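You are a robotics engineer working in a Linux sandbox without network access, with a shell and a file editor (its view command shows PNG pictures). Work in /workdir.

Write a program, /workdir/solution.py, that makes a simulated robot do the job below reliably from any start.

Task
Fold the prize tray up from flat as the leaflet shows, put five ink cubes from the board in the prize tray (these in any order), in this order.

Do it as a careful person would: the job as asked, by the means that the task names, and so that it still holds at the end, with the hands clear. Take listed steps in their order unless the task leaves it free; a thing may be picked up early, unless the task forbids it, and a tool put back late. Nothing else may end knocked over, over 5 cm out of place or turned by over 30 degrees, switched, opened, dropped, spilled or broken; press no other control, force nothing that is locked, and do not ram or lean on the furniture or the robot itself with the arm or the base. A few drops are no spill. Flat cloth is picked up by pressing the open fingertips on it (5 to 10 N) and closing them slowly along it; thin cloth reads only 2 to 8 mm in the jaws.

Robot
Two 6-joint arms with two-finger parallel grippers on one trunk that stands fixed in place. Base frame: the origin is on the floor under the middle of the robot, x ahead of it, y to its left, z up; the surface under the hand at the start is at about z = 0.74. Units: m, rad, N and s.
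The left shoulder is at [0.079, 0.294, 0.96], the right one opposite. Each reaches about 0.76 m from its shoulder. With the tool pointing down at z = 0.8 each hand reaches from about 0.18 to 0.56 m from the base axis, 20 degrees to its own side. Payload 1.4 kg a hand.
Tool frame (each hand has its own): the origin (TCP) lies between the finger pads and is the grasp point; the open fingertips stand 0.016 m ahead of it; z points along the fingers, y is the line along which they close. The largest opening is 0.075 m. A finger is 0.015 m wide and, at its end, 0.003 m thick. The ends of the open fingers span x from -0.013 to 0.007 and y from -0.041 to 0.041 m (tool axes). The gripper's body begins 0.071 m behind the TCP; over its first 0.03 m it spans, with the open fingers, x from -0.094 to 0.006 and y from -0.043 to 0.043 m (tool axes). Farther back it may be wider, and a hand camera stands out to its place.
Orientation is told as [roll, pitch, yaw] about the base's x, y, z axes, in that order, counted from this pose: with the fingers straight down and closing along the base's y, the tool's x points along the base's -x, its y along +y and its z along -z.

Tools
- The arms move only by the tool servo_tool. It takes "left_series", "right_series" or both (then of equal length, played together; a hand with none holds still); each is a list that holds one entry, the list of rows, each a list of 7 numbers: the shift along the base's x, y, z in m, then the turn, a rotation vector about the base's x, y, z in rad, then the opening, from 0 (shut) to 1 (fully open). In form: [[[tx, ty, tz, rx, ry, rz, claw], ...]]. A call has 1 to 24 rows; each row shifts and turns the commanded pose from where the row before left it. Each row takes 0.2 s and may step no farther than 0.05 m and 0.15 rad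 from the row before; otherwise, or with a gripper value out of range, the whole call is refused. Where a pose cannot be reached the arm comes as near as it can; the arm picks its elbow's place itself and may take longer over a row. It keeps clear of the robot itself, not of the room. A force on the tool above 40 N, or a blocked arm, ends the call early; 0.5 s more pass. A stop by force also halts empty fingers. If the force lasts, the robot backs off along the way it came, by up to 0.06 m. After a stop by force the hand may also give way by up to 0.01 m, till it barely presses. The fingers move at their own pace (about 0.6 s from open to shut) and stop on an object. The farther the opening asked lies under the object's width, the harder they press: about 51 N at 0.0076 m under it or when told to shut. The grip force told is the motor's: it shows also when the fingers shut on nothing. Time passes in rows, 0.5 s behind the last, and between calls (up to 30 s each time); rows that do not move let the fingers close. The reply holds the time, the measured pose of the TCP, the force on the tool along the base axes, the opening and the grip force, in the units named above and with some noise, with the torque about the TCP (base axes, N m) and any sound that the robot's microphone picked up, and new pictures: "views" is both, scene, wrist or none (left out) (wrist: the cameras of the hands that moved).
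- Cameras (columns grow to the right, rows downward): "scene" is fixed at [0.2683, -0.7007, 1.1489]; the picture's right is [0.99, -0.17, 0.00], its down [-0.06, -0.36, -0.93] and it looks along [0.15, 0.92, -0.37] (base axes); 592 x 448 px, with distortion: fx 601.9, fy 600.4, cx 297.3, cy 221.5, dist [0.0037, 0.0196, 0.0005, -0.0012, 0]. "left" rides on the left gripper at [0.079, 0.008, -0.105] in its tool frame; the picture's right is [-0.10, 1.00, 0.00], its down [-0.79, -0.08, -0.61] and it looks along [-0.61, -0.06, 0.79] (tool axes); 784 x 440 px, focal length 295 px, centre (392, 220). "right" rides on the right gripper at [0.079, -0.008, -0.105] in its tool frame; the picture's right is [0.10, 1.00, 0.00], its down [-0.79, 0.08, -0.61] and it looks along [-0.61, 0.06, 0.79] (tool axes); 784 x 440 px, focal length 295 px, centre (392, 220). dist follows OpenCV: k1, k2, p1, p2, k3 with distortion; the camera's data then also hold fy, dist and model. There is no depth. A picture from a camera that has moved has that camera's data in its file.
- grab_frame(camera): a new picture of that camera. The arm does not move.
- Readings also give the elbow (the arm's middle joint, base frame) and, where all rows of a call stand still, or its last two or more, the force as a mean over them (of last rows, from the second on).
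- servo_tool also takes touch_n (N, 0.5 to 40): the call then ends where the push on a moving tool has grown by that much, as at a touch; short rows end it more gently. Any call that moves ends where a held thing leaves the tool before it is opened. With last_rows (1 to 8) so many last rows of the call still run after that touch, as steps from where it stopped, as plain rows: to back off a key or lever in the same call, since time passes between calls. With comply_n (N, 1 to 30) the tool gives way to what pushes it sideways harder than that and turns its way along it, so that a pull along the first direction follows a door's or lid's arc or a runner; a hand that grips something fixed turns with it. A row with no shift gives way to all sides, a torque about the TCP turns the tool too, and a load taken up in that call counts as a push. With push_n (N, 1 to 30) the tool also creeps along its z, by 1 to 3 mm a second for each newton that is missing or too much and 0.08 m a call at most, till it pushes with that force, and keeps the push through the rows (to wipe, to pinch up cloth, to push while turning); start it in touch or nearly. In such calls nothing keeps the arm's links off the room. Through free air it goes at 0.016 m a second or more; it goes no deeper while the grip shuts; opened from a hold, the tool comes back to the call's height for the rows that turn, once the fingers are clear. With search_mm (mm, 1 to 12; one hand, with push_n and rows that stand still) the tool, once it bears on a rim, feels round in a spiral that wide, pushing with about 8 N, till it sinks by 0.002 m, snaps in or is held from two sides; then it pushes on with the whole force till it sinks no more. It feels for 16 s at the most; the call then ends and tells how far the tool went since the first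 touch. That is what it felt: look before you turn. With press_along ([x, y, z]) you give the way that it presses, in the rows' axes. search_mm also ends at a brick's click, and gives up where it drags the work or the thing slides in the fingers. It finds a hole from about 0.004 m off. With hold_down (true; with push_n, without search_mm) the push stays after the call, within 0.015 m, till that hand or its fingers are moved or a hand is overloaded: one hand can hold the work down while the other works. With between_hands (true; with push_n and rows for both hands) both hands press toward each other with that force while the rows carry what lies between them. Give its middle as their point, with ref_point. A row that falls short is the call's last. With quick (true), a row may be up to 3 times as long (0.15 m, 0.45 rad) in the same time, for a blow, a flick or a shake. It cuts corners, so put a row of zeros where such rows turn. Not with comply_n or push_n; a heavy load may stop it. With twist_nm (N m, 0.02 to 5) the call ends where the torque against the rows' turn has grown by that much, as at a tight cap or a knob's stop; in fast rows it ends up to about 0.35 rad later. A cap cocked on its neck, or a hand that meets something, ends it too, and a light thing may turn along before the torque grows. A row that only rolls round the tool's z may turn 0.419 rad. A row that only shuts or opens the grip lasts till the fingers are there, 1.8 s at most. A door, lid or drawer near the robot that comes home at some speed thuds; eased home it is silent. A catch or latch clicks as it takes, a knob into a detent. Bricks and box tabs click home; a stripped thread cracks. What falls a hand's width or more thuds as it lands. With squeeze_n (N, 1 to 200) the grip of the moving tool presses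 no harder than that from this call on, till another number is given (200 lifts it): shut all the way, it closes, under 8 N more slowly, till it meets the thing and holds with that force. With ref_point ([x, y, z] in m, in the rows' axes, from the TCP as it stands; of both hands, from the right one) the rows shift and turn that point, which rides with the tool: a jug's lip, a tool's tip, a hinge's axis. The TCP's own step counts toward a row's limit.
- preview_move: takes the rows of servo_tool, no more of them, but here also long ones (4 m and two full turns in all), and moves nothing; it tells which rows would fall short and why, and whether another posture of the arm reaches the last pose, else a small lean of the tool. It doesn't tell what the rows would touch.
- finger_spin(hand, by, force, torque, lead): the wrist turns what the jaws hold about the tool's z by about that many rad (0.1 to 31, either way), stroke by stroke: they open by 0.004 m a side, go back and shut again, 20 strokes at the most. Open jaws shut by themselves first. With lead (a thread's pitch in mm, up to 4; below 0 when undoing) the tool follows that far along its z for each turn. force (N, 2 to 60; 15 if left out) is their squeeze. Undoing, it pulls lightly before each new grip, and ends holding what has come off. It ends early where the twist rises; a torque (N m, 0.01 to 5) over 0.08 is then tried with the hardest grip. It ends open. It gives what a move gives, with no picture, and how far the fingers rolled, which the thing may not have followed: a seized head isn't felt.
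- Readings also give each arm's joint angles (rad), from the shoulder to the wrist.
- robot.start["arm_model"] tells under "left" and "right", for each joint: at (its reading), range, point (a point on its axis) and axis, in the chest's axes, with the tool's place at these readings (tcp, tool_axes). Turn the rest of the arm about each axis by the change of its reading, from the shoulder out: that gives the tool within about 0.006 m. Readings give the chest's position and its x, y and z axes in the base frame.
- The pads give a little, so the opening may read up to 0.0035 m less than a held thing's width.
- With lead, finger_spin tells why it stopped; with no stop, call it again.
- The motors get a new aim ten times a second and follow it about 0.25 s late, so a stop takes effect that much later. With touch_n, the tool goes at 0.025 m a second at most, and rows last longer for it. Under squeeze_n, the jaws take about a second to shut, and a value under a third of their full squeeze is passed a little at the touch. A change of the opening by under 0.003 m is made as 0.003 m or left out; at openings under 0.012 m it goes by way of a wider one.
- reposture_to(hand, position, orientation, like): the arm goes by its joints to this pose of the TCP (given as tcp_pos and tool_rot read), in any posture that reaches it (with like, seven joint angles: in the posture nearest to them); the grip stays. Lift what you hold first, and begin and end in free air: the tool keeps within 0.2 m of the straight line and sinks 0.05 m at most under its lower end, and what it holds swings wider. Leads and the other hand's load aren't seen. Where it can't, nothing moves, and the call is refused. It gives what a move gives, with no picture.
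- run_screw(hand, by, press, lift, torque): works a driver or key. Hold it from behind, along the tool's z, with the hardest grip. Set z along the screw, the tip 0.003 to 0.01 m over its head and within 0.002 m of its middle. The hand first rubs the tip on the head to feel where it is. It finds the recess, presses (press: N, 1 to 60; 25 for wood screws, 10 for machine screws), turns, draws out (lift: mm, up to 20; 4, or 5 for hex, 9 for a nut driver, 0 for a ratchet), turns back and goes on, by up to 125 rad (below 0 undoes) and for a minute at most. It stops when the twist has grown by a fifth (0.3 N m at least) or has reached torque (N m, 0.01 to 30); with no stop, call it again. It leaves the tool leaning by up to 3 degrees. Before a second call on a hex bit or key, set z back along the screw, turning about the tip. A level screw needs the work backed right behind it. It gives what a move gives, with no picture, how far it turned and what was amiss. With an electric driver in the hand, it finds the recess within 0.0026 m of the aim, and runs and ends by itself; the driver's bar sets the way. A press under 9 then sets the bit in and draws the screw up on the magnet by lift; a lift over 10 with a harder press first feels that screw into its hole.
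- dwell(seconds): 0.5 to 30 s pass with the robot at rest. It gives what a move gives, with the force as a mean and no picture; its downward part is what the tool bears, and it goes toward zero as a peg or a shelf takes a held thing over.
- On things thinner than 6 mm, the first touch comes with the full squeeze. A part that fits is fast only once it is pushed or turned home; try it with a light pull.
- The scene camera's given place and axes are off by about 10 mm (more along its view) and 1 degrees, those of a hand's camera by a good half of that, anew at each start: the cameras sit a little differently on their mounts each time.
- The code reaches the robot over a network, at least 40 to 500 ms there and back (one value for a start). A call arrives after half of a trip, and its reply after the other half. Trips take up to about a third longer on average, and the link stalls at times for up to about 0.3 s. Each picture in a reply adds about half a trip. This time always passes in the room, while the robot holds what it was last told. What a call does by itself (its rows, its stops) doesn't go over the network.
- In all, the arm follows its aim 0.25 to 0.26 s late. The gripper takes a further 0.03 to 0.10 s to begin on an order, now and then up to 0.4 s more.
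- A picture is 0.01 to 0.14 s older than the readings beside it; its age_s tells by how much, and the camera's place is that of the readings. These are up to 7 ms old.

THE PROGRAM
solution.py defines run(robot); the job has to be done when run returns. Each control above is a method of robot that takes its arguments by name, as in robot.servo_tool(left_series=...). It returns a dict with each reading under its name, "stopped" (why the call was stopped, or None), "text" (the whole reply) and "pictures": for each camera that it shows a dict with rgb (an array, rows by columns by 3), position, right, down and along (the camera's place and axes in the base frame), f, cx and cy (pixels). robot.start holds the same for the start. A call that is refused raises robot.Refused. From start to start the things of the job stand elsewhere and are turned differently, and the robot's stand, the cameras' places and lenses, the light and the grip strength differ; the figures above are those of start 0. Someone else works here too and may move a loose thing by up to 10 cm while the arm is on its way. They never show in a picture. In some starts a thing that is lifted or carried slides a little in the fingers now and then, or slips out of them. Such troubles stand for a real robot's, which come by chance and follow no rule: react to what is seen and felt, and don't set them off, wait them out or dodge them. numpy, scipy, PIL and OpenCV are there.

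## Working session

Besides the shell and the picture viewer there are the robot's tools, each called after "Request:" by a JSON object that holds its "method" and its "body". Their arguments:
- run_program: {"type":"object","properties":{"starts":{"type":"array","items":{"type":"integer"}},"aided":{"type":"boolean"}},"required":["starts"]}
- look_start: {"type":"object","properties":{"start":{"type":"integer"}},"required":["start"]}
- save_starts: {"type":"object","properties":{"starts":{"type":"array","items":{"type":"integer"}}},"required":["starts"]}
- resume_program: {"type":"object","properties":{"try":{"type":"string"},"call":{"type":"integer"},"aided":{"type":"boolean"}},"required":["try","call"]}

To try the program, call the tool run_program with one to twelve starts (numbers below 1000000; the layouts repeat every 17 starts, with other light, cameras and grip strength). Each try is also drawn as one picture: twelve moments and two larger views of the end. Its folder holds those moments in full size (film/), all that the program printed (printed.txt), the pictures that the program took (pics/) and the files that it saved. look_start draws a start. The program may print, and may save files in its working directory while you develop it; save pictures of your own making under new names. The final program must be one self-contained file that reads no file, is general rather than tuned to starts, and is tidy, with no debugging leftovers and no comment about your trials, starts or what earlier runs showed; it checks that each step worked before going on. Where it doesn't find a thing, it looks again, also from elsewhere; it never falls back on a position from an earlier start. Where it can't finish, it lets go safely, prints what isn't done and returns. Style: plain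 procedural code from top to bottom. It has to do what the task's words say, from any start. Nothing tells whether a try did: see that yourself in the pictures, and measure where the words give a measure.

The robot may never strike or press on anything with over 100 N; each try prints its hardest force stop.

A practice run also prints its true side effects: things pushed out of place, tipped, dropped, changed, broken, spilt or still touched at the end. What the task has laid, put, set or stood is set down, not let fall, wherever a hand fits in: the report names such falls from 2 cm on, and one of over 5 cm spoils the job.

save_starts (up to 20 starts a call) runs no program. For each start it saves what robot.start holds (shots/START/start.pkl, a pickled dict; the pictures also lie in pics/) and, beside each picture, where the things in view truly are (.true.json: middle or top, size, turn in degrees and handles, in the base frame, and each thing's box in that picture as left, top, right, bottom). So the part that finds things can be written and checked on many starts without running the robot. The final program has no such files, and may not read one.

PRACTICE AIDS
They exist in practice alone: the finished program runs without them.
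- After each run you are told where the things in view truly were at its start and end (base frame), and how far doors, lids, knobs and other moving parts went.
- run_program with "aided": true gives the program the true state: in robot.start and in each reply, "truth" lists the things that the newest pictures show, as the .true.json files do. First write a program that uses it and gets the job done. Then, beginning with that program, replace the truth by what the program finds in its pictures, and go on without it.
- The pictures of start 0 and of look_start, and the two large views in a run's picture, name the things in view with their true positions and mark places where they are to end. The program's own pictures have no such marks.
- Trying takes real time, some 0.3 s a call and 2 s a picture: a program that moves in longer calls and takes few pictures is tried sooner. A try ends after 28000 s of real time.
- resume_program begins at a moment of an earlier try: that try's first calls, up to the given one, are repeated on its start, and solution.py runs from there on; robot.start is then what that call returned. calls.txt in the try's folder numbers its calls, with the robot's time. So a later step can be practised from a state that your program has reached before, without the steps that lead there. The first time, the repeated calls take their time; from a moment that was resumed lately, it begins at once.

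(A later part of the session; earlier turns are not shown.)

```bash
cd /workdir; cut -c1-190 runs/048_start16/out.txt | grep -v "^.* sight\|^sight" | head -230
```

```text
find 0.756 [0.012 0.068 0.   ] 62.0
STATE cal call 18 real 41 cpu 3
23 closed 66.6 l at -76,3,18 e -2,-0,1 F -1,-2,18 w66.7  | 425,166,-28 
24 rolled 36 l at -52,3,30 e 5,0,-4 F -3,1,17 w49.6  | 425,165,-28 
27 == 425,166,-28 
32 closed 67.5 l at -76,2,18 e -2,-0,1 F -3,-5,16 w66.3  | 424,164,-28 
33 rolled 36 l at -51,3,29 e 6,0,-5 F -3,1,17 w47.4  | 424,164,-28 
36 == 424,165,-28 
40 closed 68.3 l at -75,2,18 e -2,-0,1 F -2,0,17 w67.9  | 423,163,-28 
41 rolled 36 l at -51,2,30 e 5,-0,-4 F -2,2,18 w50.5  | 423,163,-28 
44 == 423,163,-28 
49 closed 67.4 l at -75,1,18 e -1,-0,1 F -1,-4,17 w68.5  | 422,162,-28 
50 rolled 36 l at -51,1,30 e 5,0,-4 F -3,1,18 w51.2  | 422,161,-28 
53 == 421,161,-28 
58 closed 67.3 l at -75,-0,18 e -1,-0,1 F -0,1,20 w67.6  | 420,159,-28 
59 rolled 36 l at -50,-0,30 e 7,-0,-5 F -2,2,19 w49.0  | 420,159,-28 
62 == 421,160,-28 
67 closed 68.4 l at -76,3,18 e -2,0,1 F -0,-5,18 w66.7  | 420,159,-28 
68 rolled 36 l at -52,3,29 e 5,0,-5 F -1,1,19 w48.4  | 420,158,-29 
71 == 419,158,-29 
76 closed 68.0 l at -75,1,18 e -2,-0,2 F -1,-5,17 w68.8  | 418,157,-29 
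77 rolled 36 l at -52,1,31 e 4,0,-4 F -2,0,19 w53.3  | 418,157,-29 fw:22 
80 == 418,158,-29 fw:22 
85 closed 65.5 l at -73,2,18 e -1,-0,1 F -0,-5,18 w66.7  | 417,155,-29 fw:22 
86 rolled 36 l at -50,2,30 e 1,-0,-1 F -2,1,19 w49.9  | 417,155,-29 fw:80 
89 == 417,158,-29 fw:38 
94 closed 67.6 l at -66,2,18 e -1,-0,1 F -2,-1,19 w65.4  | 416,156,-29 fw:40 
95 rolled 21 l at -46,2,25 e 4,-0,-2 F -3,-2,18 w41.5  | 416,156,-29 fw:94 
98 == 416,158,-29 fw:48 
103 folded 142 in37 l at -60,1,21 e -33,-0,-3 F -0,-1,3 w66.0 STOP stopped in row 2 (left hand): the force on the tool passed its limit a | 415,157,-29 fw:48 
106 == 415,157,-29 fw:48 
111 folded 142 in36 l at -60,2,21 e -33,-1,-3 F -0,1,2 w65.7 STOP stopped in row 3 (left hand): the force on the tool passed its limit a | 415,156,-29 fw:48 
114 == 416,158,-29 fw:48 
119 folded 142 in37 l at -26,3,22 e 2,0,-2 F -4,-2,19 w24.2  | 415,158,-29 fw:134 
122 == 415,160,-29 fw:71 
127 folded 158 in46 l at -33,3,33 e -16,-0,10 F 0,-2,2 w48.7 STOP stopped in row 11 (left hand): the force on the tool passed its limit  | 415,160,-29 fw:106 
130 == 415,162,-29 fw:71 
135 folded 158 in45 l at -42,0,32 e -24,-0,9 F 0,-0,3 w59.2 STOP stopped in row 8 (left hand): the force on the tool passed its limit a | 415,161,-29 fw:88 
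138 == 415,162,-29 fw:71 
143 folded 158 in45 l at -20,1,22 e -2,0,-1 F -1,-4,19 w22.6  | 415,162,-29 fw:145 lfe:-12 rfe:-12 
146 == 415,163,-29 fw:79 
-- settle [0.385 0.14  0.74 ] 0.006 -59.992
150 wall gripped l at -66,-1,19 e 2,-1,-1 F -1,5,1 w1.2  | 415,163,-30 fw:78 
151 carried 9 l at -63,65,18 e 1,-2,-2 F -2,-2,5 w1.2  | 393,142,-89 fw:79 
152 let go l at -68,73,68 e -0,-0,0 F 2,-1,-2 w30.4  | 393,142,-89 fw:79 
154 == 393,142,-89 fw:79 
159 closed 71.1 l at 76,-1,21 e 4,-1,4 F 4,-1,2 w64.2 STOP stopped in row 2 (left hand): the force on the tool passed its limit a | 393,142,-89 fw:79 
163 == 393,142,-89 fw:79 
168 closed 71.8 l at 73,-2,18 e 2,-1,1 F 6,-4,16 w65.1  | 393,142,-89 fw:78 
169 rolled 36 l at 49,-2,30 e -6,0,-4 F -2,1,21 w47.4  | 395,141,-89 fw:78 
172 == 393,141,-89 fw:78 
177 closed 71.0 l at 74,-2,18 e 2,-0,1 F 7,-3,18 w65.7  | 395,141,-89 fw:78 
178 rolled 36 l at 49,-1,30 e -6,1,-4 F -3,1,24 w48.0  | 396,140,-89 fw:78 
181 == 395,139,-89 fw:78 
185 closed 71.5 l at 73,-3,18 e 1,-2,1 F 6,-2,19 w66.7  | 396,139,-89 fw:78 
186 rolled 36 l at 51,-3,31 e -4,-1,-3 F -2,2,19 w51.8  | 397,139,-89 bw:21 fw:78 
189 == 395,139,-89 bw:21 fw:78 
194 closed 68.8 l at 71,-4,17 e 1,-2,0 F 6,-2,19 w62.9  | 397,139,-89 bw:21 fw:78 
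195 rolled 36 l at 54,-7,28 e 3,-3,-4 F 3,1,15 w37.5  | 386,136,-90 bw:63 fw:78 
198 == 384,136,-90 bw:36 fw:78 
203 closed 68.9 l at 66,-3,18 e 1,-2,1 F 7,-2,18 w62.0  | 384,136,-90 bw:36 fw:78 
204 rolled 27 l at 43,-2,25 e -4,0,-2 F -0,0,21 w35.7  | 385,135,-90 bw:98 fw:78 
207 == 383,135,-90 bw:49 fw:78 
212 folded 142 in41 l at 25,-0,23 e 1,-1,-2 F -5,1,29 w28.8  | 384,135,-90 bw:127 fw:78 
215 == 384,134,-90 bw:69 fw:78 
220 folded 158 in50 l at 19,-2,23 e 3,-1,-1 F -5,1,23 w26.0  | 385,134,-90 bw:142 fw:78 lbe:-10 rbe:-10 
223 == 383,133,-90 bw:78 fw:78 
STATE walls call 223 real 421 cpu 14
225 == 383,133,-90 bw:78 fw:78 
-- settle [0.385 0.14  0.74 ] 0.027 0.682
229 wall gripped l at 68,-0,21 e 0,-0,1 F 1,0,0 w1.2  | 382,134,-91 bw:78 fw:78 
230 carried 4 l at 78,12,21 e -0,-0,0 F -9,3,2 w1.2  | 393,145,-90 bw:78 fw:78 
231 let go l at 87,14,65 e -2,1,-5 F -11,4,0 w30.4  | 393,145,-90 bw:78 fw:78 
233 == 393,145,-90 bw:78 fw:78 
235 == 393,145,-90 bw:78 fw:78 
240 ear turned l at -17,94,23 e 1,14,4 F -0,4,16 w31.6  | 400,145,-88 bw:78 fw:88 lfe:72 
243 == 400,143,-87 bw:78 fw:79 lfe:35 
247 ear turned l at 12,83,23 e -3,6,3 F -1,1,11 w29.8  | 401,144,-87 bw:86 fw:79 lbe:88 lfe:35 
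250 == 400,141,-87 bw:79 fw:79 lbe:50 lfe:35 
255 ear turned l at -19,89,22 e -2,10,3 F 0,5,13 w26.0  | 399,144,-87 bw:78 fw:77 lbe:50 lfe:86 
258 == 398,142,-88 bw:78 fw:77 lbe:50 lfe:43 
262  l at -49,135,50 e -6,-4,31 F 1,0,5 w13.9 STOP stopped in row 4 (left hand): the force on the tool passed its limit a | 398,135,-84 t1 bw:78 fw:91 lbe:50 lfe:36 
265 == 400,128,-84 bw:78 fw:79 lbe:50 lfe:42 
-- settle [0.385 0.14  0.74 ] 0.051 -5.616
269 wall gripped l at 71,-3,31 e 4,-3,11 F 1,-0,-1 w1.5  | 401,129,-84 bw:79 fw:79 lbe:50 lfe:42 
270 carried 4 l at 66,8,30 e 3,-3,10 F 6,-1,2 w1.5  | 395,145,-89 bw:79 fw:79 lbe:50 lfe:42 
271 let go l at 76,7,77 e 1,-0,-3 F -7,4,-0 w30.4  | 395,145,-89 bw:79 fw:79 lbe:50 lfe:42 
273 == 395,145,-89 bw:79 fw:79 lbe:50 lfe:42 
275 == 395,145,-89 bw:79 fw:79 lbe:50 lfe:42 
280 ear creased l at -59,116,22 e 1,2,-2 F -1,-2,28 w74.1  | 391,122,-94 t16 bw:63 fw:61 lbe:50 lfe:34 low:16 
284 == 370,114,-100 t1 bw:63 fw:61 lbe:49 
-- settle [0.385 0.14  0.74 ] 0.128 10.706
288 wall gripped l at -71,-1,17 e 2,-1,-1 F -1,-0,1 w1.2  | 372,114,-100 t1 bw:63 fw:61 lbe:49 
289 carried 5 l at -54,21,15 e 1,-0,-3 F -2,3,2 w1.2  | 394,146,-90 t1 bw:63 fw:61 lbe:49 
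290 let go l at -75,14,61 e 3,-3,2 F 3,-0,-2 w30.4  | 394,146,-90 bw:63 fw:61 lbe:49 
292 == 394,146,-90 bw:63 fw:61 lbe:49 
294 == 394,146,-90 bw:63 fw:61 lbe:49 
299 folded 142 in42 l at -21,2,24 e 3,1,-1 F -1,-2,18 w28.5  | 394,146,-90 bw:63 fw:136 lbe:49 
302 == 394,147,-90 bw:63 fw:78 lbe:49 
307 folded 142 in51 l at 33,1,33 e 12,0,7 F -1,2,0 w52.1 STOP stopped in row 10 (left hand): the force on the tool passed its limit  | 386,146,-89 bw:91 fw:78 lbe:49 lfe:14 
310 == 384,145,-89 bw:79 fw:76 lbe:49 lfe:14 low:5 
315 ear turned l at -18,94,23 e -2,13,4 F -3,5,13 w30.7  | 383,148,-89 bw:78 fw:76 lbe:49 lfe:80 low:14 
318 == 382,147,-89 bw:78 fw:76 lbe:49 lfe:40 low:14 
323 ear creased l at -47,112,25 e 0,1,1 F 1,-1,13 w73.8  | 394,119,-89 bw:65 fw:60 lbe:50 lfe:30 
326 == 389,120,-89 bw:65 fw:61 lbe:50 lfe:21 low:12 
-- settle [0.385 0.14  0.74 ] 0.134 -0.656
330 wall gripped l at -72,-2,17 e 1,-2,-2 F -1,1,2 w1.2  | 387,121,-88 bw:65 fw:61 lbe:50 lfe:21 low:12 
331 carried 4 l at -67,22,17 e -0,-3,-2 F -2,1,3 w1.2  | 393,143,-89 bw:65 fw:61 lbe:50 lfe:22 low:12 
332 let go l at -89,22,62 e 2,-1,2 F 2,-1,-2 w30.4  | 393,143,-89 bw:65 fw:61 lbe:50 lfe:22 low:12 
334 == 393,143,-89 bw:65 fw:61 lbe:50 lfe:(22) low:12 
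336 == 393,143,-89 bw:65 fw:61 lbe:50 lfe:22 low:12  SEEN w 62 67 [-1: e -2 0 o 0 c 0] [+1: e 22 51 o 8 c 8]
340 folded 142 in45 l at -31,1,31 e -9,2,6 F 1,-1,1 w30.4 STOP stopped in row 14 (left hand): the force on the tool passed its limit  | 416,143,-91 bw:65 fw:93 lbe:50 
CRASH Traceback (most recent call last):
  File "solution.py", line 1147, in run
    fold_tray(L, R, tray)
    ~~~~~~~~~^^^^^^^^^^^^
  File "solution.py", line 1076, in fold_tray
    turn_in_ears(left, tray, end)
    ~~~~~~~~~~~~^^^^^^^^^^^^^^^^^
  File "solution.py", line 1045, in turn_in_ears
    raise ValueError('the ears do not stay in')
ValueError: the ears do not stay in
```

```bash
cd /workdir; cat old/steps.py | sed -n 1,135p
```

```text
UP = np.array([0.0, 0.0, 1.0])
TCP = np.zeros(3)
CARD = 0.0018
WALL_HINGE, WALL = 0.0633, 0.044
END_HINGE, TOP_HINGE, INNER = 0.0958, 0.1423, 0.0452
OPEN = 0.074
sin = lambda a: np.sin(np.radians(a))
cos = lambda a: np.cos(np.radians(a))


def facing(direction):
    """Axes of an upright tool whose camera side is turned away from the direction."""
    return ori(np.degrees(np.arctan2(direction[1], direction[0])))


def pinch_pose(pinch, roll, width):
    """Place and axes of the tool when its inner fingertip stands on the pinch's spot."""
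    R = rv(np.cross(pinch['out'], UP) * np.radians(roll)) @ pinch['upright']
    return pinch['spot'] + UP * 0.003 * max(0, sin(roll)) - R @ pin_tip(pinch, width), R


def pin_tip(pinch, width):
    return np.array([0, -np.sign(pinch['upright'][:, 1] @ pinch['out']) * width / 2, 0.016])


def pinch_state(hand, pinch):
    R = pose(hand)[1]
    return np.degrees(logr(R @ pinch['upright'].T) @ np.cross(pinch['out'], UP)), hand['width']


def plan_pinch(hand, hinge, out, inset, most, aside=0.0):
    """The way round for the hand that can roll farthest about the pinning finger."""
    best = None
    for s in (1, -1):
        pinch = dict(spot=hinge - out * inset + UP * CARD - s * aside * np.cross(UP, out), out=out, upright=facing(s * np.cross(UP, out)), top=-1, hinge=hinge)
        for roll in range(0, most + 1, 2):
            if margin(hand, *pinch_pose(pinch, roll, 0.065), TCP) < 0.07:
                break
            pinch['top'] = roll
        pinch['score'] = pinch['top'] - 12 * np.linalg.norm(logr(pinch['upright'] @ pose(hand)[1].T)) / np.pi
        if best is None or pinch['score'] > best['score']:
            best = pinch
    return best


def land(hand, pinch, roll, press, height=0.06, width=OPEN):
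    p, R = pinch_pose(pinch, roll, width)
    now = pose(hand, TCP)[0]
    glide(hand, [(np.r_[now[:2], max(now[2], p[2] + height)],), (p + UP * height, R, width), ()], TCP, free=True, turn=0.14, squeeze_n=200)
    place(hand, p + UP * 0.006, R, width, TCP, tries=2)
    ok = glide(hand, [(p,), (None, None, None, -press * UP)], TCP, step=0.005)
    pinch['spot'][:2] = pose(hand, pin_tip(pinch, hand['width']))[0][:2]
    return ok


def leave(hand, pinch, height=0.06, width=OPEN):
    roll, now = pinch_state(hand, pinch)
    hand['opening'] = now
    way = [(*pinch_pose(pinch, roll, now), now, -8 * UP)] + [(*pinch_pose(pinch, roll, w), w) for w in np.linspace(now, width, int(abs(width - now) / 0.01) + 2)[1:]]
    p, R = pinch_pose(pinch, roll, width)
    glide(hand, way + [(p, R, width, 0 * UP), (p + UP * height, pinch_pose(pinch, roll / 2, width)[1])], TCP, squeeze_n=200)


def lift_flap(hand, pinch, length, rest, through):
    """One finger pins the card, the other holds the flap's edge; rolling the hand about the pin bends the flap up."""
    reach, height = length * cos(rest), length * sin(rest)
    if not land(hand, pinch, -2, 20):
        return 0
    inset = (pinch['hinge'] - pinch['spot']) @ pinch['out']
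    hand['opening'] = inset + reach - 0.014
    if not glide(hand, [pinch_pose(pinch, -1.5, inset + reach), ()], TCP, squeeze_n=17, tag='closed'):
        return 0
    inset = hand['width'] - reach
    pinch['spot'][:2] = pose(hand, pin_tip(pinch, hand['width']))[0][:2]
    angles = np.arange(rest, 125)
    span = np.hypot(inset + length * cos(angles), length * sin(angles))
    rolls = np.degrees(np.arctan2(length * sin(angles), inset + length * cos(angles)) - np.arcsin(height / span))
    widths = np.sqrt(span ** 2 - height ** 2)
    top = min(pinch['top'], np.interp(60, angles - rolls, rolls))
    hand['opening'] = np.interp(top, rolls, widths) - 0.012
    glide(hand, [pinch_pose(pinch, r, np.interp(r, rolls, widths)) for r in np.linspace(0, top, int(top / 7) + 2)[1:]], TCP, turn=0.14,
          tag='rolled %d w%.1f' % (top, 1000 * np.interp(top, rolls, widths)))
    return np.interp(top, rolls, angles)


def fold_flap(hand, pinch, peak, radius=0.031):
    """With the flap's edge free to slide on the pad, the jaws close and the outer fingertip bends the flap to the peak angle."""
    if not land(hand, pinch, 0, 22):
        return
    inset = (pinch['hinge'] - pinch['spot']) @ pinch['out']
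    way = [(*pinch_pose(pinch, 2, 0.068), 0.068)]
    for angle in np.arange(peak, 79, -12)[::-1]:
        rise = np.degrees(np.arctan2(radius * sin(angle) - CARD * cos(angle), inset + radius * cos(angle) + CARD * sin(angle)))
        roll = min(pinch['top'], rise)
        width = min(0.066, (inset * sin(angle) + CARD) / sin(angle - roll))
        way.append((*pinch_pose(pinch, roll, width), width))
    glide(hand, way + [()], TCP, squeeze_n=25, turn=0.07, tag='folded %d in%.1f w%.1f roll%.1f' % (peak, inset * 1000, width * 1000, roll))
    say('   roll %.1f' % pinch_state(hand, pinch)[0], 'inset %.1f' % (1000 * (pinch['hinge'] - pose(hand, pin_tip(pinch, hand['width']))[0]) @ pinch['out']))  # DEV


def raise_wall(hand, tray, side):
    peak = 155
    for _ in range(14):
        rest = max(0, tray['wall'][side])
        if rest > 79 or peak > 165:
            return rest > 78
        out = side * tray['T'][:, 0]
        hinge = tray['c'] + out * WALL_HINGE
        pinch = plan_pinch(hand, hinge, out, min(0.047, 0.0695 - WALL * cos(rest) - 0.002 * (rest > 5)), 36)
        if rest < 45:
            lift_flap(hand, pinch, WALL, rest, False)
        elif rest < 65:
            fold_flap(hand, pinch, 140, 0.026)
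        else:
            fold_flap(hand, pinch, peak)
            peak += 8
        leave(hand, pinch)
        look(hand, tray)
        say('== wall', tr())  # DEV
    return False


def swung(pinch, turn):
    """The same pinch, turned about the pinning finger."""
    R = rv(UP * np.radians(turn))
    return dict(pinch, out=R @ pinch['out'], upright=R @ pinch['upright'])


def upright_for(hand, spot, direction):
    """Of the two upright tool postures that close along the direction, the one farther from the joint limits."""
    return max((facing(s * np.cross(UP, direction)) for s in (1, -1)), key=lambda R: margin(hand, spot, R))


def turn_ear(hand, tray, side, end):
    """One finger pins the floor; the other swings round from outside and draws the ear in."""
```

```bash
cd /workdir; sed -n 135,175p old/steps.py; for s in 0 11; do echo "#### $s"; cut -c1-190 runs/048_start$s/out.txt | grep -v "^sight" | sed 's/STOP stopped in row \([0-9]*\).*|/STOP\1 |/' | cut -c1-130 | awk '/STATE walls/{f=1} {print}' | grep -v " == " | head -110; done
```

```text
    """One finger pins the floor; the other swings round from outside and draws the ear in."""
    u, v = end * tray['T'][:, 1], side * tray['T'][:, 0]
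    sense = np.cross(u, v)[2]
    spot = tray['c'] + 0.074 * u + 0.016 * v + UP * CARD
    square = dict(spot=spot, out=u, upright=upright_for(hand, spot, u))
    pinch = swung(square, 60 * sense)
    if land(hand, pinch, 10, 12):
        way = [(*pinch_pose(swung(square, a * sense), 10, w), w) for a, w in ((50, OPEN), (40, OPEN), (30, 0.07), (20, 0.064), (10, 0.054), (2, 0.044), (0, 0.034), (0, 0.024), (0, 0.014))]
        glide(hand, way + [()], TCP, squeeze_n=12, tag='ear turned')
        pinch = square
    leave(hand, pinch)


def crease_ear(hand, tray, side, end, peak):
    """One finger pins the end flap; opening the jaws, the back of the other pushes the ear past square."""
    u, v = end * tray['T'][:, 1], side * tray['T'][:, 0]
    upright = upright_for(hand, tray['c'] + 0.11 * u + 0.03 * v, u)
    straight = upright[:, 0] @ v > 0
    pinch = dict(spot=tray['c'] + 0.143 * u + (0.043 if straight else 0.02) * v + UP * CARD, out=-u, upright=upright)
    if land(hand, pinch, 8, 14, width=0.014):
        glide(hand, [(*pinch_pose(pinch, 8, w), w) for w in np.linspace(0.014, OPEN, 8)[1:]] + [()], TCP, tag='ear creased')
    leave(hand, pinch, width=0.03)


def fold_ear(hand, tray, side, end):
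    for _ in range(4):
        rest = tray['ear'][side, end]
        if rest > 76:
            return True
        if rest < 42:
            turn_ear(hand, tray, side, end)
        else:
            crease_ear(hand, tray, side, end, 155)
        look(hand, tray)
        say('== ear', tr())  # DEV
    return False


def end_profile(angles):
    """Outward distance from the floor's hinge and height of the outer wall's top, the inner wall's top and its edge."""
    total = np.cumsum(angles)
#### 0
find 0.692 [-0.068  0.108  0.   ] -22.0
STATE cal call 18 real 39 cpu 3
22 closed 67.4 l at -75,2,18 e -1,1,1 F -3,-0,22 w66.9  | 365,193,-110 
23 rolled 36 l at -52,2,31 e 5,-1,-3 F -0,0,11 w49.8  | 364,194,-110 
31 closed 66.3 l at -76,3,18 e -2,1,1 F -4,-2,24 w65.7  | 362,195,-110 
32 rolled 36 l at -54,1,30 e 4,-1,-4 F -2,-0,15 w48.6  | 361,196,-110 
40 closed 67.1 l at -77,0,19 e -3,-2,2 F 1,-0,0 w71.1 STOP2 | 359,196,-110 
48 closed 65.7 l at -75,3,18 e -0,2,1 F -2,0,25 w67.3  | 359,197,-110 
49 rolled 36 l at -51,1,31 e 5,-2,-4 F -0,-0,14 w49.8  | 358,198,-110 
57 closed 64.9 l at -75,2,18 e 0,0,1 F -3,-0,24 w65.7  | 357,198,-110 
58 rolled 36 l at -51,2,30 e 6,-0,-4 F 0,-1,13 w48.3  | 356,199,-110 
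66 closed 67.2 l at -76,-1,19 e -2,-3,2 F 1,-0,1 w69.2 STOP2 | 354,199,-110 
73 closed 66.1 l at -75,2,18 e 0,0,1 F -4,-1,24 w65.4  | 354,199,-110 
74 rolled 36 l at -51,1,30 e 5,-0,-4 F -1,1,13 w48.3  | 353,200,-110 
82 closed 65.5 l at -75,3,18 e -0,1,1 F -2,-2,22 w65.7  | 352,200,-110 
83 rolled 36 l at -52,2,30 e 5,-1,-4 F -2,-0,14 w48.3  | 351,202,-110 
91 closed 66.3 l at -75,-1,19 e -0,-1,2 F -1,0,1 w69.2 STOP2 | 350,202,-110 
99 closed 67.3 l at -74,1,18 e -0,0,1 F -4,-0,23 w69.2  | 350,202,-110 
100 rolled 36 l at -51,1,31 e 4,-0,-4 F -1,-0,13 w50.5  | 348,203,-110 fw:3 
108 closed 68.0 l at -74,-1,19 e -1,-1,2 F 0,0,1 w69.2 STOP2 | 347,203,-110 fw:4 
116 closed 65.1 l at -76,3,18 e -1,1,1 F -1,-1,23 w65.7  | 346,203,-110 fw:4 
117 rolled 36 l at -57,4,30 e 1,1,-4 F 2,-1,14 w48.6  | 350,202,-110 fw:26 
125 closed 64.5 l at -72,3,18 e -1,1,1 F -4,-1,22 w64.2  | 349,203,-110 fw:25 
126 rolled 36 l at -50,2,28 e 0,-0,-2 F -5,-1,7 w41.4  | 352,203,-110 fw:84 
134 closed 64.2 l at -66,-2,19 e -2,-1,2 F 0,0,-0 w65.7 STOP2 | 358,201,-110 fw:41 
141 closed 63.6 l at -66,3,18 e -0,2,1 F -2,-2,22 w64.2  | 357,202,-110 fw:42 
142 rolled 17 l at -49,2,24 e 4,-1,-1 F 1,1,17 w41.4  | 357,202,-110 fw:91 
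150 folded 142 in33 l at -32,1,22 e -2,0,-2 F 1,1,15 w21.7  | 358,202,-110 fw:125 
158 folded 158 in44 l at -53,0,19 e -35,-2,-4 F 2,1,0 w68.8 STOP2 | 358,202,-110 fw:66 
166 folded 158 in46 l at -52,1,19 e -35,-2,-4 F -0,-1,-0 w68.8 STOP2 | 359,201,-110 fw:66 
173 folded 158 in42 l at -27,1,21 e -6,0,-2 F -0,1,14 w20.1  | 359,201,-110 fw:139 
181 folded 158 in47 l at -23,2,22 e -6,-0,-1 F 6,1,13 w23.2  | 359,202,-110 fw:141 lfe:-6 rfe:-6 
-- settle [0.385 0.17  0.74 ] 0.007 19.882
188 wall gripped l at -68,-1,19 e -0,-1,-1 F 1,-0,2 w1.1  | 358,202,-110 fw:79 
189 carried 5 l at -38,-44,19 e -2,1,-1 F -1,1,2 w1.1  | 375,175,-90 fw:79 
190 let go l at -42,-49,70 e 5,-2,2 F -2,1,-3 w30.4  | 375,175,-90 fw:79 
196 closed 71.7 l at 72,3,17 e 0,0,-0 F 2,-1,19 w68.8  | 375,175,-90 fw:79 
197 rolled 36 l at 47,3,29 e -6,-0,-6 F 0,-0,14 w50.5  | 377,176,-90 fw:79 
206 closed 69.6 l at 74,-1,16 e 1,-2,-0 F 5,-2,18 w66.5  | 375,177,-90 fw:78 
207 rolled 36 l at 50,1,29 e -4,2,-5 F -3,0,22 w48.6  | 376,177,-90 fw:78 
215 closed 70.0 l at 73,-1,17 e -0,-2,-0 F 6,-1,18 w67.6  | 377,176,-90 fw:78 
216 rolled 36 l at 49,-1,29 e -5,1,-5 F -1,3,17 w49.0  | 378,176,-90 fw:78 
224 closed 72.1 l at 72,-1,16 e 1,0,-0 F 6,-2,19 w67.6  | 378,175,-90 fw:78 
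225 rolled 36 l at 48,-1,29 e -5,1,-5 F -2,3,20 w49.8  | 379,175,-90 fw:78 
232 closed 72.0 l at 72,-2,17 e 0,-2,-0 F 5,-2,17 w68.0  | 379,174,-90 fw:78 
233 rolled 36 l at 48,-1,30 e -5,1,-5 F -3,1,21 w51.7  | 379,174,-90 bw:6 fw:78 
241 closed 67.8 l at 75,-1,16 e 1,-1,-1 F 4,-1,20 w65.7  | 380,173,-90 bw:6 fw:78 
242 rolled 36 l at 55,0,31 e -1,1,-3 F -8,-4,26 w52.8  | 379,173,-90 bw:61 fw:78 
243  l at 58,-1,31 e -5,-1,-57 F 0,-0,1 w42.9 STOP1 | 366,171,-90 bw:28 fw:78 
-- settle [0.385 0.17  0.74 ] 0.052 0.448
249 wall gripped l at -68,2,18 e -0,2,-2 F 1,-1,1 w1.1  | 361,170,-90 bw:28 fw:78 
250 carried 4 l at -54,3,19 e 1,1,-1 F -1,1,2 w1.1  | 375,171,-90 bw:28 fw:77 
251 let go l at -62,4,69 e 3,1,1 F 1,0,-2 w30.4  | 375,172,-90 bw:28 fw:77 
258 closed 68.6 l at 69,4,17 e 1,1,0 F 3,-3,20 w60.8  | 375,172,-90 bw:31 fw:77 
259 rolled 36 l at 47,4,25 e -1,0,-5 F -1,1,16 w36.5  | 374,173,-90 bw:94 fw:77 
268 folded 142 in41 l at 24,1,22 e -0,-0,-3 F -3,0,23 w27.0  | 368,175,-90 bw:131 fw:77 
276 folded 158 in47 l at 20,2,21 e 3,0,-2 F -3,2,22 w22.4  | 368,173,-90 bw:145 fw:77 lbe:-14 rbe:-14 
STATE walls call 279 real 510 cpu 17
-- settle [0.385 0.17  0.74 ] 0.014 -0.36
284 wall gripped l at 65,1,16 e -2,1,-4 F -2,2,1 w1.1  | 365,173,-89 bw:78 fw:77 
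285 carried 4 l at 75,-2,20 e -2,-1,-1 F -1,1,1 w1.1  | 374,171,-90 t1 bw:77 fw:77 
286 let go l at 86,-1,65 e 0,0,-3 F 0,-1,-2 w30.4  | 374,171,-90 bw:77 fw:77 
295 ear turned l at 7,83,21 e -2,7,2 F 1,3,13 w26.2  | 367,170,-88 bw:86 fw:77 lbe:100 
-- settle [0.385 0.17  0.74 ] 0.105 -1.814
302 wall gripped l at 69,-1,20 e 2,-1,-1 F -4,3,2 w1.1  | 366,167,-88 bw:79 fw:77 lbe:55 
303 carried 4 l at 78,3,20 e -0,-1,-1 F 2,-0,2 w1.1  | 375,173,-90 bw:79 fw:77 lbe:55 
304 let go l at 87,4,66 e -1,1,-3 F -7,2,-2 w30.4  | 375,173,-90 bw:79 fw:77 lbe:55 
313 ear turned l at -46,101,25 e -18,22,5 F 2,5,15 w44.5  | 261,166,-158 t1 bw:78 fw:44 lbe:54 
lost 315 0.25 [-51. -20.] 44.0
lost 316 0.28 [-57. -10.] 23.9
-- settle [0.385 0.17  0.74 ] 0.236 69.768
323 wall gripped l at 65,0,18 e -2,0,-2 F 1,0,1 w1.1  | 258,170,-160 bw:78 fw:62 lbe:54 
324 carried 10 l at 60,173,19 e 0,-1,-1 F -1,-4,1 w1.1  | 374,174,-90 t1 bw:78 fw:62 lbe:54 
325 carried 10 l at 60,173,19 e 0,-1,-1 F -2,-2,1 w1.1  | 374,174,-90 t1 bw:78 fw:62 lbe:54 
326 let go l at 63,185,67 e -1,1,-1 F -2,-4,-3 w30.4  | 374,174,-90 bw:78 fw:62 lbe:54 
335 folded 142 in43 l at -21,2,24 e 1,-0,-1 F -1,-1,16 w29.3  | 374,174,-90 bw:78 fw:134 lbe:54 
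343 ear turned l at -46,101,25 e -17,22,5 F 1,5,15 w42.2  | 252,173,-162 t1 bw:77 fw:45 lbe:54 
lost 345 0.28 [-55. -17.] 44.0
lost 346 0.28 [-12.  -8.] 97.1
-- settle [0.385 0.17  0.74 ] 0.303 73.769
353 wall gripped l at 65,-0,16 e -2,-0,-4 F -2,-1,0 w1.1  | 248,177,-163 bw:77 fw:62 lbe:54 
354 carried 11 l at 71,178,21 e 14,-7,0 F -0,-2,-1 w1.5  | 375,175,-104 t2 bw:75 fw:62 lbe:54 
355 carried 11 l at 57,184,18 e 0,-0,-2 F -1,-3,2 w1.5  | 375,174,-90 t1 bw:76 fw:62 lbe:54 
356 let go l at 59,196,67 e -1,1,-0 F 0,0,-3 w30.4  | 375,174,-90 bw:76 fw:62 lbe:54 
364 folded 142 in42 l at -22,3,23 e 1,0,-2 F 0,-2,17 w28.1  | 374,174,-90 bw:76 fw:134 lbe:54 
372 ear turned l at -42,86,21 e -12,7,2 F -3,4,16 w25.5  | 326,160,-117 bw:76 fw:86 lbe:54 lfe:72 
-- settle [0.385 0.17  0.74 ] 0.156 27.746
379 wall gripped l at -68,2,20 e -1,2,-0 F 0,-0,2 w1.1  | 325,159,-118 bw:76 fw:79 lbe:54 lfe:38 
380 carried 6 l at -23,5,21 e -2,-0,-0 F -1,1,2 w1.1  | 375,172,-90 bw:76 fw:78 lbe:54 lfe:38 
381 let go l at -28,-0,71 e 3,-0,2 F -0,1,-2 w30.4  | 375,172,-90 bw:76 fw:78 lbe:54 lfe:38 
389 ear turned l at -15,86,21 e -0,8,2 F 1,4,10 w24.3  | 374,175,-90 bw:76 fw:78 lbe:54 lfe:88 
-- settle [0.385 0.17  0.74 ] 0.016 0.272
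396 wall gripped l at -65,-0,20 e 3,-0,-0 F -2,1,0 w1.1  | 375,171,-90 bw:76 fw:78 lbe:54 lfe:44 
397 carried 4 l at -64,2,20 e 0,-0,-1 F -2,0,4 w1.1  | 376,174,-90 bw:76 fw:78 lbe:54 lfe:44 
398 let go l at -72,3,71 e 3,1,3 F 1,1,-2 w30.4  | 376,174,-90 bw:76 fw:78 lbe:54 lfe:44 
406  l at -47,132,48 e -4,-6,29 F 0,-0,2 w14.1 STOP6 | 378,163,-85 t1 bw:76 fw:91 lbe:54 lfe:38 
CRASH Traceback (most recent call last):
  File "solution.py", line 1147, in run
    fold_tray(L, R, tray)
    ~~~~~~~~~^^^^^^^^^^^^
  File "solution.py", line 1076, in fold_tray
    turn_in_ears(left, tray, end)
    ~~~~~~~~~~~~^^^^^^^^^^^^^^^^^
  File "solution.py", line 1045, in turn_in_ears
    raise ValueError('the ears do not stay in')
ValueError: the ears do not stay in

#### 11
find 0.738 [-0.036  0.22   0.   ] -30.0
STATE cal call 18 real 39 cpu 3
22 closed 67.3 l at -76,1,18 e -2,-0,1 F -2,-1,21 w69.7  | 391,311,60 
23 rolled 36 l at -52,1,30 e 5,1,-5 F -1,-1,13 w49.6  | 390,312,60 
31 closed 68.0 l at -75,1,18 e -2,-0,1 F -3,-1,22 w69.4  | 388,313,60 
32 rolled 36 l at -51,1,30 e 5,0,-5 F -0,0,15 w52.4  | 387,314,60 
40 closed 67.8 l at -75,-1,18 e -1,-1,1 F -2,1,18 w68.6  | 386,315,60 
41 rolled 36 l at -51,-2,30 e 5,-0,-5 F -2,-0,14 w51.0  | 385,315,60 
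49 closed 66.6 l at -75,-2,19 e -1,-2,2 F 1,1,0 w66.4 STOP2 | 384,316,60 
56 closed 65.3 l at -77,-2,18 e -2,-1,1 F -3,1,18 w66.4  | 383,316,60 
57 rolled 36 l at -53,-2,29 e 5,0,-5 F -2,1,14 w49.3  | 382,317,60 
65 closed 67.3 l at -75,0,18 e -1,-0,1 F -2,2,21 w68.6  | 380,318,60 
66 rolled 36 l at -51,1,30 e 5,-0,-5 F -2,1,14 w51.2  | 379,319,61 
74 closed 66.2 l at -77,-3,18 e -2,-1,1 F -5,-1,22 w67.5  | 378,320,60 
75 rolled 36 l at -53,-2,30 e 5,1,-5 F -2,-0,14 w50.4  | 376,321,61 
83 closed 68.6 l at -74,-1,18 e -1,1,1 F -4,2,20 w69.2  | 376,321,61 
84 rolled 36 l at -50,-1,30 e 5,0,-5 F -2,1,14 w51.8  | 375,322,61 
92 closed 68.0 l at -75,-1,18 e -2,0,1 F -4,1,22 w68.6  | 374,323,61 
93 rolled 36 l at -51,-1,30 e 5,-0,-5 F -1,1,14 w51.0  | 373,323,61 
101 closed 68.1 l at -75,1,18 e -1,-0,1 F -4,0,22 w68.9  | 372,324,61 
102 rolled 36 l at -50,2,30 e 5,1,-5 F -1,0,15 w51.5  | 371,325,61 
110 closed 67.2 l at -75,-2,18 e -1,-1,1 F -3,-0,18 w68.3  | 369,326,61 
111 rolled 36 l at -51,-2,30 e 5,0,-5 F -1,-1,15 w51.0  | 368,327,61 
119 closed 69.2 l at -75,2,18 e -2,-0,1 F -2,-2,21 w68.3  | 368,327,61 
120 rolled 36 l at -51,2,30 e 5,-0,-5 F -1,1,14 w51.0  | 366,328,61 
128 closed 69.4 l at -74,2,18 e -1,-0,1 F -4,-0,22 w70.3  | 365,329,61 
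129 rolled 36 l at -49,2,30 e 5,0,-5 F -2,-0,16 w52.9  | 364,330,61 
136 closed 66.5 l at -75,-1,18 e -1,-0,1 F -2,2,19 w67.2  | 362,331,61 
137 rolled 36 l at -54,-2,30 e 3,-0,-4 F -2,1,13 w50.4  | 361,331,61 bw:18 
145 closed 65.8 l at -74,0,18 e -1,0,1 F -4,2,20 w66.4  | 361,332,61 bw:18 
146 rolled 36 l at -52,0,30 e 1,-0,-3 F -3,0,15 w50.4  | 365,330,62 bw:66 
153 closed 65.0 l at -70,-2,19 e -1,-2,3 F 0,1,1 w63.8 STOP2 | 368,328,62 bw:32 
161 closed 65.2 l at -68,-1,18 e 0,-0,1 F -3,-1,19 w59.9  | 367,329,62 bw:42 
162 rolled 36 l at -67,-2,19 e -21,-1,-10 F 0,0,-0 w56.8 STOP1 | 367,328,62 bw:45 
169 closed 64.5 l at -69,-3,20 e -0,-2,3 F 0,0,1 w63.3 STOP2 | 367,328,62 bw:33 
176 closed 64.3 l at -70,-2,18 e -1,-0,1 F -3,-2,21 w62.7  | 365,329,62 bw:37 
177 rolled 36 l at -43,-3,25 e 2,-1,-4 F -2,1,15 w36.1  | 365,329,62 bw:104 
185 folded 142 in40 l at -27,-3,23 e -2,-1,-2 F -2,1,15 w27.4  | 366,329,63 bw:126 
193 folded 158 in44 l at -24,-1,21 e -6,-2,-2 F -1,1,14 w21.6  | 365,329,63 bw:140 lbe:-4 rbe:-4 
201 folded 158 in43 l at -27,-2,20 e -7,-2,-3 F -1,1,14 w19.3  | 364,329,63 bw:141 lbe:-5 rbe:-5 
-- settle [0.385 0.295 0.74 ] 0.008 27.116
208 wall gripped l at -69,-2,18 e -1,-2,-2 F -1,-2,1 w1.4  | 363,330,63 bw:79 
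209 carried 6 l at -34,-48,19 e -2,0,-1 F -2,-1,2 w1.4  | 380,305,90 t1 bw:79 
210 let go l at -40,-52,69 e 2,1,1 F 0,-1,-3 w30.2  | 380,305,90 bw:79 
216 closed 71.9 l at 72,-3,16 e 1,-1,-1 F 7,-0,19 w66.4  | 381,305,90 bw:79 
217 rolled 36 l at 48,-4,29 e -5,-0,-5 F -1,2,16 w48.7  | 382,305,91 bw:79 
225 closed 70.4 l at 73,-1,17 e 1,-1,-0 F 6,-1,18 w66.6  | 381,304,90 bw:78 
226 rolled 36 l at 48,-1,29 e -7,-1,-5 F -1,0,18 w49.3  | 382,303,90 bw:78 
234 closed 69.9 l at 72,-5,16 e -1,-1,-1 F 5,1,20 w68.9  | 382,302,90 bw:78 
235 rolled 36 l at 47,-4,29 e -6,0,-6 F -4,2,22 w48.7  | 383,302,90 bw:78 fw:25 
242 closed 69.9 l at 70,-2,18 e 1,-2,1 F 3,-1,18 w62.4  | 382,301,90 bw:78 fw:27 
243 rolled 36 l at 47,-4,25 e -2,-1,-6 F -0,1,15 w36.4  | 378,300,90 bw:78 fw:88 
250 closed 68.6 l at 62,-1,17 e 1,-1,-0 F 7,0,17 w60.2  | 375,299,90 bw:78 fw:45 
251 rolled 15 l at 49,-2,23 e -2,-1,-1 F -0,0,21 w42.3  | 375,299,90 bw:78 fw:86 
259 folded 142 in40 l at 24,-0,22 e -1,-1,-3 F -4,2,21 w26.9  | 370,298,90 bw:78 fw:130 
-- settle [0.385 0.295 0.74 ] 0.015 0.36
267 wall gripped l at -68,-2,19 e -0,-2,-1 F -0,1,-0 w1.4  | 369,298,90 bw:78 fw:69 
268 carried 4 l at -55,1,20 e -0,-0,-1 F -1,0,2 w1.4  | 381,301,90 bw:78 fw:69 
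269 let go l at -62,1,69 e 4,1,1 F -1,-2,-3 w30.2  | 381,301,90 bw:78 fw:69 
276 folded 158 in51 l at 18,0,22 e 2,1,-1 F -3,1,16 w26.6  | 382,301,90 bw:78 fw:143 lfe:-10 rfe:-10 
284 folded 158 in48 l at 19,-2,22 e 3,-0,-2 F -3,1,15 w24.4  | 381,300,90 bw:78 fw:143 lfe:-9 rfe:-9 
STATE walls call 287 real 542 cpu 18
294 ear turned l at -42,95,25 e -15,18,5 F -2,5,18 w44.5  | 271,287,21 bw:45 fw:80 rbe:-3 
lost 296 0.28 [-61.  43.] -15.1
lost 297 0.26 [-31.  23.] 11.9
-- settle [0.385 0.295 0.74 ] 0.243 71.05
303 wall gripped l at 65,-1,19 e -2,-1,-1 F -1,-3,3 w1.4  | 269,288,19 bw:62 fw:80 
304 carried 11 l at 55,171,23 e 6,-3,2 F 1,4,-1 w1.4  | 381,301,85 t1 bw:62 fw:79 
305 carried 11 l at 50,172,20 e 0,-2,-0 F 0,-1,2 w1.4  | 379,300,90 bw:62 fw:80 
306 let go l at 55,181,69 e 2,1,-0 F -1,-2,-2 w30.2  | 379,300,90 bw:62 fw:80 
315 folded 142 in43 l at -44,1,27 e -21,2,2 F 5,-2,1 w58.2 STOP6 | 379,301,90 bw:82 fw:80 
323 ear turned l at -45,94,24 e -16,17,5 F 2,6,16 w44.2  | 266,290,19 t1 bw:42 fw:80 
lost 325 0.28 [-63.  42.] -15.9
lost 326 0.23 [-34.  22.] 12.7
-- settle [0.385 0.295 0.74 ] 0.22 71.63
332 wall gripped l at 65,-1,20 e -2,-1,-0 F 1,0,2 w1.4  | 265,292,18 bw:62 fw:79 
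333 carried 11 l at 57,174,23 e 5,-3,2 F 2,4,-2 w1.4  | 380,301,85 t1 bw:62 fw:79 
334 carried 11 l at 51,176,22 e -0,-1,1 F 0,1,1 w1.4  | 380,301,89 t1 bw:62 fw:79 
335 let go l at 56,184,71 e 1,-0,-1 F -1,-0,-3 w30.2  | 380,301,89 bw:62 fw:79 
344 folded 142 in43 l at -22,-0,22 e 1,-0,-3 F -0,1,16 w28.3  | 380,302,89 bw:135 fw:79 
351 ear turned l at -14,84,21 e 3,7,2 F -0,4,10 w23.2  | 387,302,92 bw:90 fw:79 rbe:87 
358 ear turned l at 11,83,22 e -2,7,2 F -2,2,14 w30.5  | 387,299,93 bw:79 fw:88 rbe:43 rfe:88 
-- settle [0.385 0.295 0.74 ] 0.016 -2.414
365 wall gripped l at -69,2,17 e -1,2,-3 F -2,-1,3 w1.4  | 385,296,93 bw:79 fw:81 rbe:43 rfe:46 
366 carried 4 l at -72,9,19 e -1,1,-1 F 1,-0,2 w1.4  | 382,299,90 t1 bw:78 fw:81 rbe:43 rfe:46 
367 let go l at -80,9,70 e 2,-1,2 F -1,-1,-3 w30.2  | 382,299,90 bw:78 fw:81 rbe:43 rfe:46 
376 ear creased l at -46,108,24 e -0,0,1 F 3,-0,12 w73.9  | 386,284,93 bw:73 fw:81 rbe:130 rfe:46 
-- settle [0.385 0.295 0.74 ] 0.186 -3.571
383 wall gripped l at -69,3,18 e 0,3,-2 F -1,-1,2 w1.4  | 384,276,93 bw:73 fw:81 rbe:67 rfe:46 
384 carried 4 l at -70,29,20 e -1,-0,-0 F -1,-1,2 w1.4  | 381,298,89 t1 bw:73 fw:81 rbe:67 rfe:46 
385 let go l at -82,30,69 e 3,-1,1 F 1,1,-1 w30.2  | 381,298,89 bw:73 fw:81 rbe:67 rfe:46 
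394 ear creased l at 17,116,22 e -1,8,-2 F 3,2,13 w74.2  | 381,289,84 bw:73 fw:81 rbe:67 rfe:36 
-- settle [0.385 0.295 0.74 ] 0.113 5.909
401 wall gripped l at -69,-0,19 e 0,-0,-1 F 1,-0,2 w1.4  | 378,283,84 bw:73 fw:81 rbe:67 rfe:35 
402 carried 4 l at -66,10,20 e 1,-1,-0 F -0,2,2 w1.4  | 382,301,91 bw:73 fw:81 rbe:67 rfe:35 
403 let go l at -79,8,70 e 2,-0,2 F 1,0,-4 w30.2  | 382,301,91 bw:73 fw:81 rbe:67 rfe:35 
412 ear turned l at 11,83,21 e -2,7,2 F -1,2,12 w30.0  | 383,303,91 bw:73 fw:80 rbe:67 rfe:90 
CRASH Traceback (most recent call last):
  File "solution.py", line 1147, in run
    fold_tray(L, R, tray)
    ~~~~~~~~~^^^^^^^^^^^^
  File "solution.py", line 1076, in fold_tray
    turn_in_ears(left, tray, end)
    ~~~~~~~~~~~~^^^^^^^^^^^^^^^^^
  File "solution.py", line 1045, in turn_in_ears
    raise ValueError('the ears do not stay in')
ValueError: the ears do not stay in
```

```bash
cd /workdir; python3 -c "import mujoco" 2>&1; ls runs | tr '\n' ' '; echo; head -c 5000 runs/021_start3/out.txt | cut -c1-170; echo ....; head -c 4000 runs/024_start3/out.txt | cut -c1-170
```

```text
002_start13 003_start3 004_start3 004_start4 005_start3 006_start3 007_start3 008_start3 009_start3 010_start3 011_start3 012_start3 013_start3 014_start3 015_start3 016_start3 017_start3 018_start3 019_start3 020_start3 021_start3 022_start3 023_start3 024_start3 025_start3 026_start3 027_start3 028_start3 029_start3 030_start3 031_start3 032_start3 033_start3 034_start3 035_start3 036_start3 037_start3 038_start3 039_start3 040_start3 041_start3 042_start3 043_start3 044_start3 045_start3 046_start0 046_start13 046_start2 046_start6 047_start1 047_start11 047_start14 047_start15 047_start6 047_start7 048_start0 048_start11 048_start14 048_start16 048_start7 
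side -1 sq 14 pr 20 bias 0: F24 w67 a0 w67 a8 w47 a0 w26 a0 w35 a0 | [368, 154, 741] 85.0 t0 
side 1 sq 14 pr 20 bias 0: F19 w69 a0 w69 a8 w56 a0 w33 a0 w42 a0 | [372, 153, 741] 85.0 t0 
side -1 sq 20 pr 22 bias 0: F25 w65 a0 w64 a8 w38 a0 w48 a0 | [369, 153, 741] 85.0 t0 
side 1 sq 20 pr 22 bias 0: F21 w68 a1 w61 a9 w37 a0 w46 a0 | [370, 153, 741] 85.0 t0 
side -1 sq 20 pr 22 bias 3: F27 w55 a0 w52 a9 w23 a0 w33 a0 | [367, 154, 741] 85.0 t0 
side 1 sq 20 pr 22 bias 3: F22 w58 a0 w44 a10 w14 a0 w23 a0 | [367, 153, 741] 85.0 t0 
side -1 sq 10 pr 22 bias 3: F28 w59 a0 w42 a0 w17 a0 w27 a0 | [364, 154, 741] 85.0 t0 
side 1 sq 10 pr 22 bias 3: F22 w52 a0 w49 a9 w9 a0 w19 a0 | [366, 152, 741] 85.0 t0 
side -1 sq 30 pr 22 bias 2: F26 w53 a1 w37 a11 w46 a0 | [370, 151, 741] 85.0 t0 
side 1 sq 30 pr 22 bias 2: F22 w54 a1 w8 a0 w17 a0 | [359, 151, 741] 85.0 t0 lfe:1 low:1 rfe:1 
side -1 sq 14 pr 14 bias 2: F20 w63 a0 w44 a0 w20 a0 w29 a0 | [353, 151, 741] 84.0 t0 lfe:? rfe:? 
side 1 sq 14 pr 14 bias 2: F13 w59 a0 w38 a0 w47 a0 | [348, 151, 741] 84.0 t0 lfe:1 rfe:1 
....
pr8 sq8/8 r-3.5 p0: F14 roll-3.1 | F12 roll-1.8 w58.2 out106.6 a-0.0 | F8 roll6.9 w50.7 a0.2
pr8 sq8/8 r-1.5 p0: F11 roll-1.4 | F10 roll-1.0 w65.1 out106.2 a0.3 | F7 roll6.5 w51.3 a0.7
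pr8 sq8/8 r0.0 p0: F11 roll0.3 | F10 roll0.7 w60.0 out103.8 a0.7 | F10 roll6.8 w51.0 a0.0
pr8 sq8/5 r-3.5 p0: F16 roll-3.3 | F10 roll-1.8 w62.7 out109.1 a0.1 | F10 roll7.0 w51.6 a0.5
pr8 sq8/5 r-1.5 p0: F13 roll-1.3 | F9 roll-1.1 w63.3 out105.4 a1.4 | F8 roll7.0 w63.0 a12.8 > 12.8 > 12.8
pr8 sq8/5 r0.0 p0: F11 roll0.2 | F8 roll-0.0 w66.6 out105.3 a0.4 | F6 roll6.9 w53.4 a0.1
pr14 sq12/12 r-3.5 p0: F19 roll-2.7 | F17 roll-1.4 w63.3 out110.6 a0.1 | F15 roll6.7 w53.4 a0.0
pr14 sq12/12 r-1.5 p0: F18 roll-1.1 | F14 roll-1.1 w67.8 out106.7 a0.2 | F12 roll6.7 w54.3 a0.2
pr14 sq12/12 r0.0 p0: F16 roll0.2 | F12 roll0.0 w67.2 out106.0 a0.6 | F13 roll6.6 w54.0 a0.6
pr14 sq12/6 r-3.5 p0: F20 roll-2.6 | F18 roll-1.5 w63.0 out110.8 a0.6 | F14 roll6.9 w51.6 a0.0
pr14 sq12/6 r-1.5 p0: F15 roll-1.0 | F12 roll-0.9 w68.7 out107.1 a0.8 | F14 roll7.0 w61.8 a0.0
pr14 sq12/6 r0.0 p0: F17 roll0.1 | F14 roll0.3 w60.0 out101.3 a-0.0 | F14 roll6.8 w52.2 a0.0
pr20 sq16/16 r-3.5 p0: F27 roll-2.4 | F33 roll-1.5 w61.8 out111.0 a0.1 | F18 roll6.7 w51.9 a0.4
pr20 sq16/16 r-1.5 p0: F21 roll-0.7 | F20 roll-0.8 w66.9 out107.7 a0.9 | F19 roll7.0 w66.3 a13.1 > 13.1 > 13.1
pr20 sq16/16 r0.0 p0: F23 roll0.4 | F19 roll0.3 w69.3 out106.5 a1.0 | F18 roll6.6 w53.7 a0.7
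pr20 sq16/8 r-3.5 p0: F25 roll-2.2 | F22 roll-1.4 w63.3 out110.1 a0.7 | F19 roll7.0 w59.1 a12.1 > 12.1 > 12.2
pr20 sq16/8 r-1.5 p0: F21 roll-0.9 | F21 roll-1.0 w68.1 out108.0 a0.8 | F18 roll7.1 w64.8 a13.1 > 13.2 > 13.2
pr20 sq16/8 r0.0 p0: F23 roll0.9 | F20 roll0.3 w67.8 out106.8 a0.6 | F18 roll6.6 w51.0 a0.1
pr26 sq20/20 r-3.5 p0: F28 roll-1.7 | F28 roll-1.2 w60.9 out108.9 a0.0 | F22 roll7.2 w60.0 a11.8 > 11.9 > 11.9
pr26 sq20/20 r-1.5 p0: F28 roll-0.2 | F26 roll-0.8 w66.9 out108.7 a0.2 | F25 roll7.0 w66.6 a12.3 > 12.3 > 12.3
159  l at -76.7,1.6,6.4 e -1.0,0.9,-10.8 r7.3 F 1.2,-1.4,-0.7 w57.0 stopped in row 2 (left hand): the force on the tool passed its limit at 40 N (the readings are from af
164  l at -35.4,1.8,2.1 e 3.8,1.0,0.1 r1.6 F 1.9,-1.6,0.0 w57.6 stopped in row 2 (left hand): the force on the tool passed its limit at 40 N (the readings are from after 
pr26 sq20/20 r0.0 p0: F27 roll1.3 | F26 roll0.2 w65.4 out104.6 a0.5
pr26 sq20/10 r-3.5 p0: F30 roll-1.3 | F28 roll-0.9 w60.6 out111.1 a0.7 | F26 roll7.2 w59.4 a12.3 > 12.4 > 12.4
pr26 sq20/10 r-1.5 p0: F26 roll-0.2 | F27 roll-0.7 w66.0 out107.5 a0.5 | F22 roll6.7 w51.6 a0.1
183  l at -74.6,3.9,18.2 e -3.1,3.9,0.2 r1.1 F 1.2,-1.1,0.8 w69.6 stopped in row 2 (left hand): the force on the tool passed its limit at 40 N (the readings are from afte
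pr26 sq20/10 r0.0 p0: F27 roll1.4
```

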